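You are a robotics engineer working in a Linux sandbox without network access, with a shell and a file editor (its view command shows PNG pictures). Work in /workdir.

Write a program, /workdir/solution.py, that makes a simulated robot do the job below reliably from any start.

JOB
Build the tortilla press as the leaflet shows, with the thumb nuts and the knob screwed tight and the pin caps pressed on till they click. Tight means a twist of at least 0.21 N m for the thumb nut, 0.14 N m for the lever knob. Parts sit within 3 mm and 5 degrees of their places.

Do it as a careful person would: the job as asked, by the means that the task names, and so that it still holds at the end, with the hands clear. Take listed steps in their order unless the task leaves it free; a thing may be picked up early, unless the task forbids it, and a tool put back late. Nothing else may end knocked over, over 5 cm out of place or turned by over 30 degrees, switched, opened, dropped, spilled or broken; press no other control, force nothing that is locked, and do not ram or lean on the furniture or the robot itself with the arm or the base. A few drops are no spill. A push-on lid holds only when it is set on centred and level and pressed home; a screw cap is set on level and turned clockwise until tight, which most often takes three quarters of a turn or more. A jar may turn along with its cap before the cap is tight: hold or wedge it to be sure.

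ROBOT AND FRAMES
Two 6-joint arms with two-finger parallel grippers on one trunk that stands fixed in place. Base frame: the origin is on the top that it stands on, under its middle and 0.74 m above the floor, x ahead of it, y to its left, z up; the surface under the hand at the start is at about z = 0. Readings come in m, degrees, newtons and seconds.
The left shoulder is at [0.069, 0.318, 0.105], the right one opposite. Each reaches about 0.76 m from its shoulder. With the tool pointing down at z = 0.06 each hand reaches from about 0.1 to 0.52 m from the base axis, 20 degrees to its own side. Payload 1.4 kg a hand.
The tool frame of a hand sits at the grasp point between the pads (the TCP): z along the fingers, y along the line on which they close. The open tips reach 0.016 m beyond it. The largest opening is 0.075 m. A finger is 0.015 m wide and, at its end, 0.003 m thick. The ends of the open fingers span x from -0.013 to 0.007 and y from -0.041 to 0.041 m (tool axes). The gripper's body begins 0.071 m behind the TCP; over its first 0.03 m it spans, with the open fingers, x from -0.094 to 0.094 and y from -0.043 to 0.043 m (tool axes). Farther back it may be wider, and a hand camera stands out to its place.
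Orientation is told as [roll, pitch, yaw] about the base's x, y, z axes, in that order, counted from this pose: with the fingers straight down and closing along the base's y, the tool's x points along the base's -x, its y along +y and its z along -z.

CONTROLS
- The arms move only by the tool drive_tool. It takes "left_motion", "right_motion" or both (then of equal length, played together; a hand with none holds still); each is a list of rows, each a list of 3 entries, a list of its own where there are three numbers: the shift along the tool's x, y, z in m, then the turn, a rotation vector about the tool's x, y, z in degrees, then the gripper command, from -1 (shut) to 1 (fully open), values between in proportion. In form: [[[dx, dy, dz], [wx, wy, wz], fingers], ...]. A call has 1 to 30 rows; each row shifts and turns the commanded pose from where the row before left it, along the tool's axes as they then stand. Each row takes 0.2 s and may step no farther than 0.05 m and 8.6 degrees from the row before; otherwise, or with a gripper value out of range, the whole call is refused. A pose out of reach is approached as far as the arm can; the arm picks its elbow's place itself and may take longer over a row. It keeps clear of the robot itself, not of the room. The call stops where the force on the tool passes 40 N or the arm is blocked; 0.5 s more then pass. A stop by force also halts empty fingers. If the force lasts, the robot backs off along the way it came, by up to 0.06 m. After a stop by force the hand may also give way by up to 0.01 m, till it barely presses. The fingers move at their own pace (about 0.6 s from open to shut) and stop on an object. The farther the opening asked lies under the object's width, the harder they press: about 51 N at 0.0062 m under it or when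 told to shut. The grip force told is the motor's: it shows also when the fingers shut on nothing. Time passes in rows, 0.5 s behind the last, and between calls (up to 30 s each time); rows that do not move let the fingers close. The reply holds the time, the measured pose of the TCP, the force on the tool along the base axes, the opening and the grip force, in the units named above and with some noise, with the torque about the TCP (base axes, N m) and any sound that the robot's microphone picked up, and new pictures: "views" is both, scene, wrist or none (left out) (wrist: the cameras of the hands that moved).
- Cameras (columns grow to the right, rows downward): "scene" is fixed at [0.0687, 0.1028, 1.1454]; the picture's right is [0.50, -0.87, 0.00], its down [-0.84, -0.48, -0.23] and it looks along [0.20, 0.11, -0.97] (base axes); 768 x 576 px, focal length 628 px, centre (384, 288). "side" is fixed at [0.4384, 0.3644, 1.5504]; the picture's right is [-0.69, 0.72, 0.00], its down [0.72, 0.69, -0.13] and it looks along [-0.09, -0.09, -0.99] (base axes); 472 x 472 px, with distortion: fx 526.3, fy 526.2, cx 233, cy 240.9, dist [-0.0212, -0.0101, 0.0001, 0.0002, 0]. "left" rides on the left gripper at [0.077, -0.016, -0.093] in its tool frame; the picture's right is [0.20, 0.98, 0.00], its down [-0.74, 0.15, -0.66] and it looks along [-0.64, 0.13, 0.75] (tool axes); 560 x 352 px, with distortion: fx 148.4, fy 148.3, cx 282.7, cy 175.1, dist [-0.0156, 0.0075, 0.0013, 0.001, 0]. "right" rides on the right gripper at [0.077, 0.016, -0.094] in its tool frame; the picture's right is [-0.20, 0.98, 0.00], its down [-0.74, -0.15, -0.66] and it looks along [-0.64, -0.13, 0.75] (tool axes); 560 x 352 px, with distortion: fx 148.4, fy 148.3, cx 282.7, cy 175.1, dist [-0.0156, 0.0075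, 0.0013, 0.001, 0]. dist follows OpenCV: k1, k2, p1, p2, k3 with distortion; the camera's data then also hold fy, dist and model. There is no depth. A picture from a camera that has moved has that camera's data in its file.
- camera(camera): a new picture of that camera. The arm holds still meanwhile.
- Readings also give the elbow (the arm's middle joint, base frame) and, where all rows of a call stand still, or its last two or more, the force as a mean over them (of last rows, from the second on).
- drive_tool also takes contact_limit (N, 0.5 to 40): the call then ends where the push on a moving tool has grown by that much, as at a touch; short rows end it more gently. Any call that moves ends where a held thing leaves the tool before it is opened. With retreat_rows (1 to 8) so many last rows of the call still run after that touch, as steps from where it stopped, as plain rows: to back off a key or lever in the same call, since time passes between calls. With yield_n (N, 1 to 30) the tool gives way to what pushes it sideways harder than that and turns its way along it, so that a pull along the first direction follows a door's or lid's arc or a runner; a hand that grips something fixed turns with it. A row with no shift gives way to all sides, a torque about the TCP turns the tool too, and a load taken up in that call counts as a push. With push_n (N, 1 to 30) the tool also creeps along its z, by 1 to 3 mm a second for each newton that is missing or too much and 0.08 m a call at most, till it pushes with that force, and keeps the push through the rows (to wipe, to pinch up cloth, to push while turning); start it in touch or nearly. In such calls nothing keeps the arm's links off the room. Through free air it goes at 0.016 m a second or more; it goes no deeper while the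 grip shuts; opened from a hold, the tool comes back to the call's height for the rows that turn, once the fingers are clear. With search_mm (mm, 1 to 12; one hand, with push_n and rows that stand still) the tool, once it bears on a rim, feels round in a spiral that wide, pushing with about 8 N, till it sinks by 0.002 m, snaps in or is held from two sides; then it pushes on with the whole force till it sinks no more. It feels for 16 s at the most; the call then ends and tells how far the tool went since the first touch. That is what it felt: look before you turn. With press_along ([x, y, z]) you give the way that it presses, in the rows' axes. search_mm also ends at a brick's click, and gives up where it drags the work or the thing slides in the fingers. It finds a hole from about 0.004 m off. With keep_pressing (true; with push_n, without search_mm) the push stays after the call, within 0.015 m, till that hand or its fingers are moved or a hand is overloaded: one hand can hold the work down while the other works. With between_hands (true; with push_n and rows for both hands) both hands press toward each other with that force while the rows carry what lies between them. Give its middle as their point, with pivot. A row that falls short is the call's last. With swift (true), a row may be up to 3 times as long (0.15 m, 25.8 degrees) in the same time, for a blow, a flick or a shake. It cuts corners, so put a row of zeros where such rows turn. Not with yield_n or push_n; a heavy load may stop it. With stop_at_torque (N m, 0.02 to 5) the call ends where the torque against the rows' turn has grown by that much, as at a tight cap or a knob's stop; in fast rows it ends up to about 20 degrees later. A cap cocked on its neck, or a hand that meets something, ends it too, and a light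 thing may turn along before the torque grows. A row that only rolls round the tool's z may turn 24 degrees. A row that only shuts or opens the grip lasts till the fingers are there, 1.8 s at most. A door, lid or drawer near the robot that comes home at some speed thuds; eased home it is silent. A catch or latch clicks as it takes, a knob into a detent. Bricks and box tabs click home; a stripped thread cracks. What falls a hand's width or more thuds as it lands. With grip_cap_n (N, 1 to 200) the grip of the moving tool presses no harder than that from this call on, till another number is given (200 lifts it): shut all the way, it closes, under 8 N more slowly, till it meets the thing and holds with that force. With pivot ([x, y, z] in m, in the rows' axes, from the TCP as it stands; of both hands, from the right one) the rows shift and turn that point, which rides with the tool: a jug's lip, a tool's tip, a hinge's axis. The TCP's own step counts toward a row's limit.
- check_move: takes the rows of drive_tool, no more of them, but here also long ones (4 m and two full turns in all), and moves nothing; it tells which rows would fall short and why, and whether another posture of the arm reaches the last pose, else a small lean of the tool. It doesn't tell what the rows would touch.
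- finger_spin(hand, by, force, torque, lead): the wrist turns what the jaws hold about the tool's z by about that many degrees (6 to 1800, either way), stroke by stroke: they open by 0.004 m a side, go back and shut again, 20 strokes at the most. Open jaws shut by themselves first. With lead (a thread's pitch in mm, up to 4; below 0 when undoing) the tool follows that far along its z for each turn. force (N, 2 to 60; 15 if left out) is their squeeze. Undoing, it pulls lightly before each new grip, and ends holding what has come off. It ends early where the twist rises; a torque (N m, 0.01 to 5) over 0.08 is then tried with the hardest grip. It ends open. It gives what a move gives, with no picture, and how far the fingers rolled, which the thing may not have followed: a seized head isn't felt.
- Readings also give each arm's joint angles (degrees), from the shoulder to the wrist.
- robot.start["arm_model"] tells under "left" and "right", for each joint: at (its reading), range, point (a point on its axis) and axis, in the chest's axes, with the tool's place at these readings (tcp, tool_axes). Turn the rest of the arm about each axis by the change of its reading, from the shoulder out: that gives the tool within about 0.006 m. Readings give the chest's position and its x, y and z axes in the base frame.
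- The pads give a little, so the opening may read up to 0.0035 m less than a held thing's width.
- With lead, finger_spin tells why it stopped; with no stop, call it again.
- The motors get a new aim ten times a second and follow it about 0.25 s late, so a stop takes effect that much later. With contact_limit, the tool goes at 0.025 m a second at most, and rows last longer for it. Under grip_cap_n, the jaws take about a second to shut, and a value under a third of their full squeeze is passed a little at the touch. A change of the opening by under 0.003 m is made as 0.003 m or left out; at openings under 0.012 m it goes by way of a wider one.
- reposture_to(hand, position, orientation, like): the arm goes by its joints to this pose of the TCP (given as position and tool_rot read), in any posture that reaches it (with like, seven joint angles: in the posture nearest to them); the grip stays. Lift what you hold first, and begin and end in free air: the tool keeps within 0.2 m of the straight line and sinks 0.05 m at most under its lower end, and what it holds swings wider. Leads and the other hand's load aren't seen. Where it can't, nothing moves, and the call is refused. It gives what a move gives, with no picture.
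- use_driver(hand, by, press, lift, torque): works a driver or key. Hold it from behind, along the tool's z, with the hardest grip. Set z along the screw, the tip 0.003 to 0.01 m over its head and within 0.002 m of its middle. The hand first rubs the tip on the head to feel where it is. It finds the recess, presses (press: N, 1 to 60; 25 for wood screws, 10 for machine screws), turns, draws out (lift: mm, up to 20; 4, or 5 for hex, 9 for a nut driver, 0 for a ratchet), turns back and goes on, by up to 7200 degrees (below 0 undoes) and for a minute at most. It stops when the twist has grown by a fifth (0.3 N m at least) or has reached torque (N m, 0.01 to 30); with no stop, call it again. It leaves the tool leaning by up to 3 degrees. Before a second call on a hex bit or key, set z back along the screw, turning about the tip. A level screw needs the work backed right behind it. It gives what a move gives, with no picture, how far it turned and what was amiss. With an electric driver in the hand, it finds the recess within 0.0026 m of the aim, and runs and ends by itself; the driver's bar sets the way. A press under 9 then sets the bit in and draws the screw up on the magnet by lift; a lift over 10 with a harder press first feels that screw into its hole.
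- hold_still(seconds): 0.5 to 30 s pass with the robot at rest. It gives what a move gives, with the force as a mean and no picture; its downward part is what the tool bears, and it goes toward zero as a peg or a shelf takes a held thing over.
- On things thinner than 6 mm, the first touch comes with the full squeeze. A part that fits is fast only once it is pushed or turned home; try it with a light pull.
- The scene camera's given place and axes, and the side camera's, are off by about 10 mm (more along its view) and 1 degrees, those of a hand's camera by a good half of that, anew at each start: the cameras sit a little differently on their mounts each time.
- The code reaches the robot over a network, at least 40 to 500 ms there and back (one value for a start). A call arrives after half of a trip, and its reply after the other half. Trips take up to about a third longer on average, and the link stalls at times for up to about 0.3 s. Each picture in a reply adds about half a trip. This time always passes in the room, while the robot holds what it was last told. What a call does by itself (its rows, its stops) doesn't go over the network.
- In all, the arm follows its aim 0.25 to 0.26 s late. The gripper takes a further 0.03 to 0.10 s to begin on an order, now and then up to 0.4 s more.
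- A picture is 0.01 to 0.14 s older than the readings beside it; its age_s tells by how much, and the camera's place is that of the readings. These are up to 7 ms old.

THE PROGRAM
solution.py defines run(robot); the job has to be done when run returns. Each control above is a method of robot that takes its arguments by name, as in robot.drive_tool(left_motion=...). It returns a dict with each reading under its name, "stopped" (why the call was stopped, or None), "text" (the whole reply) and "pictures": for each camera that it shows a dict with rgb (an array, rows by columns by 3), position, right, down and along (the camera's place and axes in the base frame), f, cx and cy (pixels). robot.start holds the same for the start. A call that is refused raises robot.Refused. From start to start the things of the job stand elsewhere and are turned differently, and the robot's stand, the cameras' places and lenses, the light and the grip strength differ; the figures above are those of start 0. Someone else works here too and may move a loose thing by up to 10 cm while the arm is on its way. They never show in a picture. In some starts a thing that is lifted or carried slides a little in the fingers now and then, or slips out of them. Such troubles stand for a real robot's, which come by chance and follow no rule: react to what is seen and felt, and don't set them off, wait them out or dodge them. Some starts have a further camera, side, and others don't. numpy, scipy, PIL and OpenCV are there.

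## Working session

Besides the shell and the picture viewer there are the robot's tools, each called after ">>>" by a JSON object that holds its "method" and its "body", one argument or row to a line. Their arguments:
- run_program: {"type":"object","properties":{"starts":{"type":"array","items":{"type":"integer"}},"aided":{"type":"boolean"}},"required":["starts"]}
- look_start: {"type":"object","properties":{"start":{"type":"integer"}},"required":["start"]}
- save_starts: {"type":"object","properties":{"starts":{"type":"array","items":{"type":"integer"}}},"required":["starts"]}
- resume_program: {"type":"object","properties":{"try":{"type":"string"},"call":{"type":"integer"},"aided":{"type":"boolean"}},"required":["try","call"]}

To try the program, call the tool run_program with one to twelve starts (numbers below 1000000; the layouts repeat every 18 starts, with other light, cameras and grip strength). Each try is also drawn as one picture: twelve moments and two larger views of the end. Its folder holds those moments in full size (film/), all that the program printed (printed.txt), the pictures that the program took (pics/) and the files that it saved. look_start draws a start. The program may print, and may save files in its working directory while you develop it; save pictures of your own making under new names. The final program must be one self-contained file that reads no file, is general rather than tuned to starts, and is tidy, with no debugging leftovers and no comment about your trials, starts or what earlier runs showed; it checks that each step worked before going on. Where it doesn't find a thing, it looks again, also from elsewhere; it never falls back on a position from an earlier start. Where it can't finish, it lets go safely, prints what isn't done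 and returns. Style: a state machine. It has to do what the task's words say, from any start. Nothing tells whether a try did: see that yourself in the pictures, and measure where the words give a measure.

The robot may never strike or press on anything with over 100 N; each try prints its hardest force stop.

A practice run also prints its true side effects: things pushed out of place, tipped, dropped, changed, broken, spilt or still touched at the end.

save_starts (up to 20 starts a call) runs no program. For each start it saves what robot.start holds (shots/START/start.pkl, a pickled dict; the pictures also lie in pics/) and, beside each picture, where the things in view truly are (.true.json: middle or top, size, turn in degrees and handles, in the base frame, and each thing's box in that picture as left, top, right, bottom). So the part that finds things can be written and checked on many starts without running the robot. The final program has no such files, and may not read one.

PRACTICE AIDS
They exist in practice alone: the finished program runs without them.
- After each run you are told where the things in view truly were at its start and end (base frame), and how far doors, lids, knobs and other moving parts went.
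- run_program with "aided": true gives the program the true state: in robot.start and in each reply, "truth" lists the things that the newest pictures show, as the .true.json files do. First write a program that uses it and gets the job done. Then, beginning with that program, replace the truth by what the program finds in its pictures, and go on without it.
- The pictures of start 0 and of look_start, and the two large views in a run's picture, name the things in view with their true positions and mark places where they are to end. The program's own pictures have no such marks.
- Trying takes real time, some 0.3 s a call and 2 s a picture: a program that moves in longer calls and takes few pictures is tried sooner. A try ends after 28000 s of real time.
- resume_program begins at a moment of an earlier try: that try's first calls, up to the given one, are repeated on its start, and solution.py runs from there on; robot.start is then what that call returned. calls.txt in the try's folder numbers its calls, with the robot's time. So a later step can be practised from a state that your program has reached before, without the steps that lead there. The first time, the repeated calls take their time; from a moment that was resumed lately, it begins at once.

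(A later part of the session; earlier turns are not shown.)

```bash
cd /workdir; wc -l src/*
```

```text
   136 src/s01_math.py
   289 src/s02_shapes.py
   227 src/s03_vision.py
   129 src/s04_belief.py
   203 src/s05_arm.py
   176 src/s06_space.py
    86 src/s07_grips.py
   233 src/s08_rig.py
   363 src/s09_search.py
   170 src/s10_plan.py
   167 src/s11_skills.py
   277 src/s12_job.py
  2456 total
```

```bash
cd /workdir; cat src/s11_skills.py src/s12_job.py
```

```text
# ---------------------------------------------------------------------------------------------
# Picking, placing, pressing and screwing
# ---------------------------------------------------------------------------------------------

THREAD_RUN, THREAD_PITCH = 0.006, 0.001
TIGHT = {"nut": 0.3, "knob": 0.2}
CLUTCH_GRIP, FULL_GRIP = 18, 200


class Hands(Planner):
    def drive(self, plans, **options):
        stopped = super().drive(plans, **options)
        for arm in self.arms:
            if arm.held and arm.width < HANDLING[arm.held.kind].width - 0.008:
                thing = self.unload(arm, None)
                self.forget(thing)
                raise Trouble(f"the {thing.kind} slipped out of the fingers")
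        return stopped

    def unload(self, arm, parent):
        thing, arm.held, arm.joints.load = arm.held, None, []
        thing.hand_to(parent)
        return thing

    def close_in(self, arm, thing, grip, way, distance):
        """From that far off along way, looks once more and brings the open fingers round a thing."""
        self.settle(arm, raised(thing.pose @ grip, 0.8 * distance, way), 2 * MM, tries=2)
        self.look(arm, thing)
        if self.slide(arm, raised(thing.pose @ grip, 0.003, way)):
            raise Trouble(f"the hand met something on its way to the {thing.kind}")
        self.settle(arm, thing.pose @ grip, 1 * MM, tries=3)

    def squeeze(self, arm, thing):
        if self.drive({arm: [(arm.aim, SHUT)] * 2}, grip_cap_n=FULL_GRIP):
            raise Trouble("the fingers were stopped")
        if not -0.005 < arm.width - HANDLING[thing.kind].width < 0.003:
            raise Trouble(f"the fingers closed to {arm.width:.4f} m on the {thing.kind}")

    def pick(self, arm, thing, grip, way):
        """Takes a thing from the hover over it and lifts it."""
        self.close_in(arm, thing, grip, way, HOVER)
        self.squeeze(arm, thing)
        slip = untwist(inv(arm.hand.pose) @ thing.pose @ grip) * (1, 0, 1, 0, 1, 0)
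        thing.put(arm.hand, twist(slip) @ inv(grip), spread(0.01, 0.01))
        thing.blur(thing.looseness((0.8, 0.3, 0.6), (0.7, 1.5, 0.7), arm.hand.pose @ shift(z=0.008)))
        centre = apply(thing.local, CENTRES_OF_MASS.get(thing.kind, thing.shape.middle))
        arm.held, arm.joints.load = thing, [(6, centre, MASSES[thing.kind] * GRAVITY)]
        self.draw_off(arm, way)
        self.look(arm, thing)

    def take_hold(self, arm, thing, grip):
        """Grips a pin's head or a cap where it sits."""
        way = -(thing.pose @ grip)[:3, 2]
        self.travel(arm, self.reach(arm, raised(thing.pose @ grip, HOVER, way)), HANDLING[thing.kind].width + WIDE)
        self.look(arm, thing, thing.parent)
        self.close_in(arm, thing, grip, way, HOVER)
        self.squeeze(arm, thing)

    def let_go(self, arm, parent=None):
        """Eases off and opens the fingers a little."""
        if arm.held:
            self.unload(arm, parent)
        plan = self.rows_through(arm, [arm.q], 0.01)
        aim = plan[-1][0]
        self.drive({arm: plan + [(aim, arm.opening)] + [(aim, min(arm.width + NARROW + 1 * MM, FULL_OPENING))] * 2})

    def draw_off(self, arm, way):
        """Moves straight out along way or, where that is cramped, along the way with the most room."""
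        aside = [unit(ring(disc(1, corners=8), slope)) for slope in (1, 0.15)]
        ways = np.vstack([way, Z, -arm.hand.pose[:3, 2], *aside])
        poses = raised(arm.hand.pose, np.linspace(0, HOVER, 8)[1:], ways[:, None])
        qs = arm.solve(poses)
        reached = np.cumprod(arm.slack(qs) > 0, 1) > 0
        scores = np.full(reached.shape, -1 * MM)
        scores[reached] = np.minimum(self.space(arm).clearance(qs[reached]), 2 * MM)
        best = (scores.sum(1) + 6 * MM * (np.arange(len(ways)) == 0)).argmax()
        if reached[best, 0] and self.slide(arm, poses[best][reached[best]][-1]):
            raise Trouble(f"the {arm.name} hand did not come free")

    def holding_at(self, arm, T):
        return T @ inv(arm.held.local)

    def align(self, arm, anchor, seat, *guides):
        """Looks and corrects until the held part stands at seat in anchor's frame."""
        for _ in range(4):
            self.look(arm, arm.held, anchor, *guides)
            T = self.holding_at(arm, anchor.pose @ seat)
            if self.miss(arm, T) < 0.7 * MM:
                return
            self.settle(arm, T, 0.7 * MM, tries=3)

    def ease(self, arm, T):
        """Moves straight to T under a fading wiggle; tells how far short the hand stays."""
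        start = arm.hand.pose
        rows = 3 + int(apart(start, T)[0] / 0.002)
        qs = self.reach(arm, between(start, T, np.minimum(np.arange(1, rows + 5) / rows, 1)))
        shares = np.r_[np.resize((0.45, -0.45), rows + rows % 2)[-rows:], 0.35, -0.25, 0.12, 0]
        wiggle = quiet_dither(qs[0])
        self.drive({arm: [(arm.command(q) + wiggle * share, arm.opening) for q, share in zip(qs, shares)]})
        return (T - arm.hand.pose)[:3, 3] @ unit((T - start)[:3, 3])

    def shove(self, arm, T, way, most):
        """Works the hand along way to T, pushing up to most (N) where it sticks; tells what is left."""
        force, left = 0.0, (T - arm.hand.pose)[:3, 3] @ way
        while left > 1 * MM and force <= most:
            q = self.reach(arm, raised(T, min(0.012 - left, 0.002), way))
            wiggle, aims = quiet_dither(q), np.linspace(arm.aim, arm.command(q, force * way), 6)[1:]
            aims = np.vstack([aims, aims[-1:], aims[-1:], aims[-1:]])
            shares = (0.4, -0.4, 0.4, -0.4, 0.4, -0.3, 0.15, 0)
            if self.drive({arm: [(aim + wiggle * share, arm.opening) for aim, share in zip(aims, shares)]}):
                break
            before, left = left, (T - arm.hand.pose)[:3, 3] @ way
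            force = force + 1.5 if before - left < 0.003 else max(force - 1, 0) if before - left > 0.008 else force
        return left

    def press_together(self, pushes):
        """Pushes each hand along its way, harder and harder, until a snap is heard."""
        postures, snaps = {arm: arm.q for arm in pushes}, self.snaps

        def lean_in(force, rows):
            aims = {arm: arm.command(postures[arm], way * force) for arm, way in pushes.items()}
            rows = max(rows, *(int(np.abs(aims[arm] - arm.aim).sum() / 6) + 1 for arm in pushes))
            shares = np.r_[np.arange(1, rows + 1) / rows, 1, 1]
            return self.drive({arm: [(arm.aim + (aims[arm] - arm.aim) * share, arm.opening) for share in shares]
                               for arm in pushes})

        for force in (5, 10, 13, 15, 17, 19, 21):
            if lean_in(force, 4) or self.snaps > snaps:
                break
        lean_in(0, 8)

    def swing(self, arm, axis, grip, start, end, stride, opening):
        """A plan that turns the hand about the z of axis from one angle to another."""
        angles = np.linspace(start, end, 1 + max(1, int(np.ceil(abs(end - start) / stride))))[1:]
        return [(arm.command(q), opening) for q in self.reach(arm, axis @ turn(2, angles) @ grip)]

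    def screw(self, strokes, thing, anchor, height):
        """Screws down the part between the fingers, which stands that high over its seat on anchor."""
        arm, grip, sweep = strokes.arm, strokes.grip, strokes.sweep
        opening = HANDLING[thing.kind].width + WIDE
        turned = angle = 0.0

        def stroke(stride, length, **options):
            nonlocal turned, angle
            axis = raised(anchor.pose @ strokes.axis, max(height - turned / 360 * THREAD_PITCH, 0) - 0.5 * MM)
            if angle < -sweep + length / 2:
                back = self.swing(arm, raised(axis, 1 * MM), grip, angle, 0, 18, opening)
                self.drive({arm: [(arm.aim, opening)] * 2 + back}, swift=True)
                angle = 0.0
            plan = self.swing(arm, axis, grip, angle, max(angle - length, -sweep), stride, SHUT)
            stopped = self.drive({arm: [(arm.aim, SHUT)] + plan}, swift=stride > 8, **options)
            if abs(arm.width - HANDLING[thing.kind].width) > 0.005:
                raise Trouble(f"the fingers missed the {thing.kind}")
            done = (angle - heading(inv(axis) @ arm.hand.pose @ inv(grip)) + 30) % 360 - 30
            turned, angle = turned + done, angle - done
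            L('STROKE',round(done),round(turned),stopped); truth_report(self,'knob','nut')
            return bool(stopped) and "torque" in stopped, done

        while turned < 3600 and not stroke(15, sweep, stop_at_torque=0.25, grip_cap_n=CLUTCH_GRIP)[0]:
            pass
        for _ in range(8):
            stopped, done = stroke(2, 56, stop_at_torque=TIGHT[thing.kind], grip_cap_n=FULL_GRIP)
            if stopped and done < 12:
                return
        raise Trouble(f"the {thing.kind} does not get tight")


# ---------------------------------------------------------------------------------------------
# The job as a state machine: each state returns the next one
# ---------------------------------------------------------------------------------------------

ATTEMPTS_A_STEP = 20


class Job(Hands):
    def __init__(self, robot):
        super().__init__(robot)
        self.fitted = {}
        self.done = self.attempts = 0
        self.move = None

    def run(self, state):
        while state:
            try:
                state = state()
            except Trouble as trouble:
                print(f"{self.step.name}: {trouble}")
                for arm in self.arms:
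                    arm.mishaps.append(arm.hand.pose)
                self.attempts += 1
                state = self.recover
            if self.attempts > ATTEMPTS_A_STEP:
                state = self.give_up()

    @property
    def step(self):
        return LEAFLET[min(self.done, len(LEAFLET) - 1)]

    @property
    def base(self):
        return self.fitted["base"]

    @property
    def anchor(self):
        return self.fitted[self.step.anchor]

    @property
    def pin(self):
        """The pin that this step's cap goes on."""
        return self.fitted[self.step.name.replace("cap", "pin")] if self.step.kind == "cap" else None

    def loose(self, kind):
        return [thing for thing in self.things if thing.kind == kind and thing.parent is None]

    def survey(self):
        for arm in self.arms:
            self.wrist_picture(arm)
        self.tour(lambda: self.missing)
        for arm in self.arms:
            for base in self.loose("base"):
                base.seen_close = False
                self.inspect(base, [arm])
        if not self.loose("base"):
            raise Trouble("the base is not to be found")
        for thing in sorted(self.things, key=lambda thing: -thing.centre[1]):
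            if thing.kind != "leaflet":
                self.inspect(thing, self.nearest_arms(thing))
        self.fitted["base"] = self.loose("base")[0]
        return self.next_step

    def next_step(self):
        if self.done == len(LEAFLET):
            return self.finish
        if self.step.name not in self.fitted:
            return self.choose
        return self.tighten if self.step.kind in SCREWED else self.press if self.pin else self.tick_off

    def tick_off(self):
        print(f"{self.step.name}: done")
        self.done, self.attempts = self.done + 1, 0
        for arm in self.arms:
            arm.mishaps.clear()
        return self.next_step

    def choose(self):
        kind = self.step.kind
        self.attempts += 1
        self.scan_with("scene")
        self.seek(kind, lambda: not self.loose(kind))
        for thing in self.loose(kind):
            self.inspect(thing, self.nearest_arms(thing))
        if not self.loose(kind):
            raise Trouble(f"no {kind} is to be found")
        self.move = self.plan_move(self.loose(kind), self.anchor.pose @ self.step.seat, self.pin)
        return self.fetch

    def fetch(self):
        _, arm, thing, grip, way, *_ = self.move
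        opening, expected, missing = HANDLING[thing.kind].width + WIDE, thing.pose, len(self.missing)
        self.park(self.other(arm))
        self.travel(arm, self.reach(arm, raised(thing.pose @ grip, HOVER, way)), opening)
        if not self.look(arm, thing, others=5) and thing in self.things:
            self.forget(thing)
        if len(self.missing) > missing:
            self.scan_with(arm)
            return self.choose
        distance, angle = apart(expected, thing.pose)
        room = self.space(arm, opening, [thing]).rate(thing.pose @ grip, way, HOVER)
        if distance > 0.008 or angle > 6 or not np.isfinite(room):
            return self.choose
        self.pick(arm, thing, grip, way)
        return self.set_down if self.move.is_relay else self.fit

    def set_down(self):
        """Puts the held part on the table."""
        _, arm, thing, _, _, place, _ = self.move
        self.travel(arm, self.reach(arm, self.holding_at(arm, raised(place, 0.02))))
        self.look(arm, thing, others=4)
        self.settle(arm, self.holding_at(arm, raised(place, 0.012)), 2 * MM, tries=2)
        if self.ease(arm, self.holding_at(arm, raised(place, -0.002))) > 0.006:
            raise Trouble(f"something is in the way under the {thing.kind}")
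        self.let_go(arm)
        self.square_up(thing)
        lying = GUISES[thing.kind].lying
        thing.put(None, shift(*thing.pose[:2, 3]) @ turn(2, heading(thing.pose)) @ lying, spread(0.01, 0.01))
        thing.blur(thing.looseness((3, 3, 0.15), (0.05, 0.05, 2)))
        self.draw_off(arm, Z)
        self.look(arm, thing)
        return self.next_step

    def square_up(self, thing):
        """Of a thing's like turns, counts from the one that stands upright and faces like the base."""
        turns = HANDLING[thing.kind].turns
        poses = inv(self.base.pose) @ thing.pose @ turns
        thing.rebase(turns[(2 * poses[:, 2, 2] + poses[:, 0, 0]).argmax()])

    def fit(self):
        """Brings the held part to its seat."""
        _, arm, thing, _, _, place, _ = self.move
        how, anchor, pin, snaps = HANDLING[thing.kind], self.anchor, self.pin, self.snaps
        seat = self.step.seat @ min(how.seat_turns, key=lambda T: apart(anchor.pose @ self.step.seat @ T, place)[1])
        rest = raised(seat, THREAD_RUN) if thing.kind in SCREWED else seat
        hover = raised(seat, how.travel, how.way)
        if pin:
            self.steady_pin(arm, self.holding_at(arm, anchor.pose @ seat))
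        if thing.kind == "plate":
            self.peek(arm, hover)
        self.travel(arm, self.reach(arm, self.holding_at(arm, anchor.pose @ hover)))
        for _ in range(3):
            self.align(arm, anchor, hover, self.base, *filter(None, [pin]))
            if self.insert(arm, rest):
                break
            self.slide(arm, self.holding_at(arm, anchor.pose @ hover), 0.005)
        else:
            raise Trouble(f"the {thing.kind} does not go into its place")
        if pin:
            way = anchor.pose[:3, 1]
            self.press_together({arm: way, self.other(arm): -way})
            self.let_go(self.other(arm))
        self.let_go(arm, self.base)
        self.fitted[self.step.name] = thing
        self.square_up(thing)
        self.nudge_base(0.3)
        thing.blur(thing.looseness(0.7, 0.5))
        for each in [arm, self.other(arm)] if pin else [arm]:
            self.draw_off(each, Z if how.way is Z else -each.hand.pose[:3, 2])
        self.check_seat(arm, thing, THREAD_RUN if thing.kind in SCREWED else 0)
        return self.tick_off if pin and self.snaps > snaps else self.next_step

    def peek(self, arm, hover):
        """The plate hides the base from the hand's camera: looks at the base from beside it."""
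        for aside, height in itertools.product((0.07, -0.07), (0.025, 0.01, 0.04)):
            q = arm.solve(self.holding_at(arm, self.base.pose @ shift(0, aside * arm.side, height) @ hover))
            if arm.slack(q) > 2 and self.space(arm).clearance(q[None])[0] > 0.004:
                self.travel(arm, q)
                self.look(arm, arm.held, self.base)
                return

    def steady_pin(self, arm, T):
        """Has the other hand hold the pin's head, clear of this hand at T."""
        holds, costs = self.rate_pairs(arm, T[None], self.pin)
        if not np.isfinite(costs).any():
            raise Trouble("the other hand cannot hold the pin")
        other, hold = self.other(arm), holds[costs.argmin()]
        if not np.isfinite(self.space(other, without=[self.pin]).rate(hold, -hold[:3, 2], HOVER)):
            self.park(arm)
        self.take_hold(other, self.pin, inv(self.pin.pose) @ hold)

    def insert(self, arm, rest):
        """Moves the held part from its hover to rest on the anchor; tells whether it got there."""
        thing, how, anchor = arm.held, HANDLING[arm.held.kind], self.anchor
        if how.way is Z:
            short = self.ease(arm, self.holding_at(arm, anchor.pose @ raised(rest, -0.002))) - 0.002
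        else:
            short = self.shove(arm, self.holding_at(arm, anchor.pose @ rest), -anchor.pose[:3, :3] @ how.way,
                               5 if thing.kind == "pin" else 3)
        self.look(arm, thing, self.base)
        L('SHORT',short/MM,'OFF',self.seat_error(thing,rest)/MM,mmdeg(inv(anchor.pose@rest)@thing.pose)); truth_report(self,thing.kind)
        return short < 0.0035 and self.seat_error(thing, rest) < 0.0035

    def seat_error(self, thing, seat):
        keys = np.array(HANDLING[thing.kind].keys) * MM
        return norm(apply(thing.pose, keys) - apply(self.anchor.pose @ seat, keys)).max()

    def nudge_base(self, mm):
        self.base.blur(self.base.looseness((mm, mm, 0.01), (0.01, 0.01, mm / 3)))

    def check_seat(self, arm, thing, height):
        """Looks whether a part that was let go sits that high over its seat; if so, believes its fit."""
        seat, how = raised(self.step.seat, height), HANDLING[thing.kind]
        seen = self.look(arm, thing, self.base)
        L('LEFT',seen,self.seat_error(thing,seat)/MM,mmdeg(inv(self.anchor.pose@seat)@thing.pose)); truth_report(self,thing.kind,'base')
        if self.seat_error(thing, seat) > 0.004:
            raise Trouble(f"the {thing.kind} is not in its place")
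        offset = min((untwist(inv(thing.pose) @ self.anchor.pose @ seat @ T) for T in how.seat_turns), key=norm)
        information = np.linalg.inv(spread(*PLAY[thing.kind]))
        self.belief.absorb(self.anchor, thing, Fit(offset, information, information @ offset, 1, 1))

    def tighten(self):
        thing, anchor = self.fitted[self.step.name], self.anchor
        height = np.clip((inv(anchor.pose @ self.step.seat) @ thing.pose)[2, 3], 0, THREAD_RUN)
        strokes = self.plan_strokes(thing, anchor.pose @ self.step.seat)
        strokes = strokes._replace(axis=inv(anchor.pose) @ strokes.axis)
        arm = strokes.arm
        grip = inv(thing.pose) @ anchor.pose @ raised(strokes.axis, height) @ strokes.grip
        self.park(self.other(arm))
        self.travel(arm, self.reach(arm, raised(thing.pose @ grip, 0.02)), HANDLING[thing.kind].width + WIDE)
        self.look(arm, thing, self.base)
        self.close_in(arm, thing, grip, Z, 0.02)
        self.screw(strokes, thing, anchor, height)
        self.let_go(arm)
        thing.local = thing.local @ shift(z=-height)
        thing.blur(thing.looseness((0.3, 0.3, 3), 0.3))
        self.nudge_base(2)
        self.draw_off(arm, Z)
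        self.check_seat(arm, thing, 0)
        return self.tick_off

    def press(self):
        """Takes a loose cap and its pin anew, with the stiffest holds, and presses them together."""
        cap, pin, snaps = self.fitted[self.step.name], self.pin, self.snaps
        way = self.anchor.pose[:3, 1]
        arm = min(self.arms, key=lambda arm: arm.side * way[1])
        poses, costs = self.rate_holds(arm, cap)
        costs = costs + self.rate_pairs(arm, poses, pin)[1].min(0, initial=np.inf)
        if not np.isfinite(costs).any():
            raise Trouble("the hands cannot hold the cap and its pin")
        self.park(arm)
        self.steady_pin(arm, poses[costs.argmin()])
        self.take_hold(arm, cap, inv(cap.pose) @ poses[costs.argmin()])
        self.press_together({arm: way, self.other(arm): -way})
        self.nudge_base(2)
        for each in self.arms:
            self.let_go(each)
            self.draw_off(each, -each.hand.pose[:3, 2])
        if self.snaps == snaps:
            raise Trouble("the cap does not click")
        return self.tick_off

    def recover(self):
        """Frees both hands, putting down what they carry."""
        for arm in self.arms:
            if arm.held is None and arm.opening == SHUT:
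                self.let_go(arm)
                self.draw_off(arm, -arm.hand.pose[:3, 2])
        for arm in self.arms:
            if arm.held:
                self.set_fingers(arm, SHUT)
                self.move = self.plan_set_down(arm)
                return self.set_down
        return self.next_step if self.fitted else self.survey

    def finish(self):
        for arm in self.arms:
            self.park(arm)
        print("The tortilla press is built.")

    def give_up(self):
        print("Not done:", ", ".join(step.name for step in LEAFLET[self.done:]))


def run(robot):
    job = Job(robot)
    job.run(job.survey)
```

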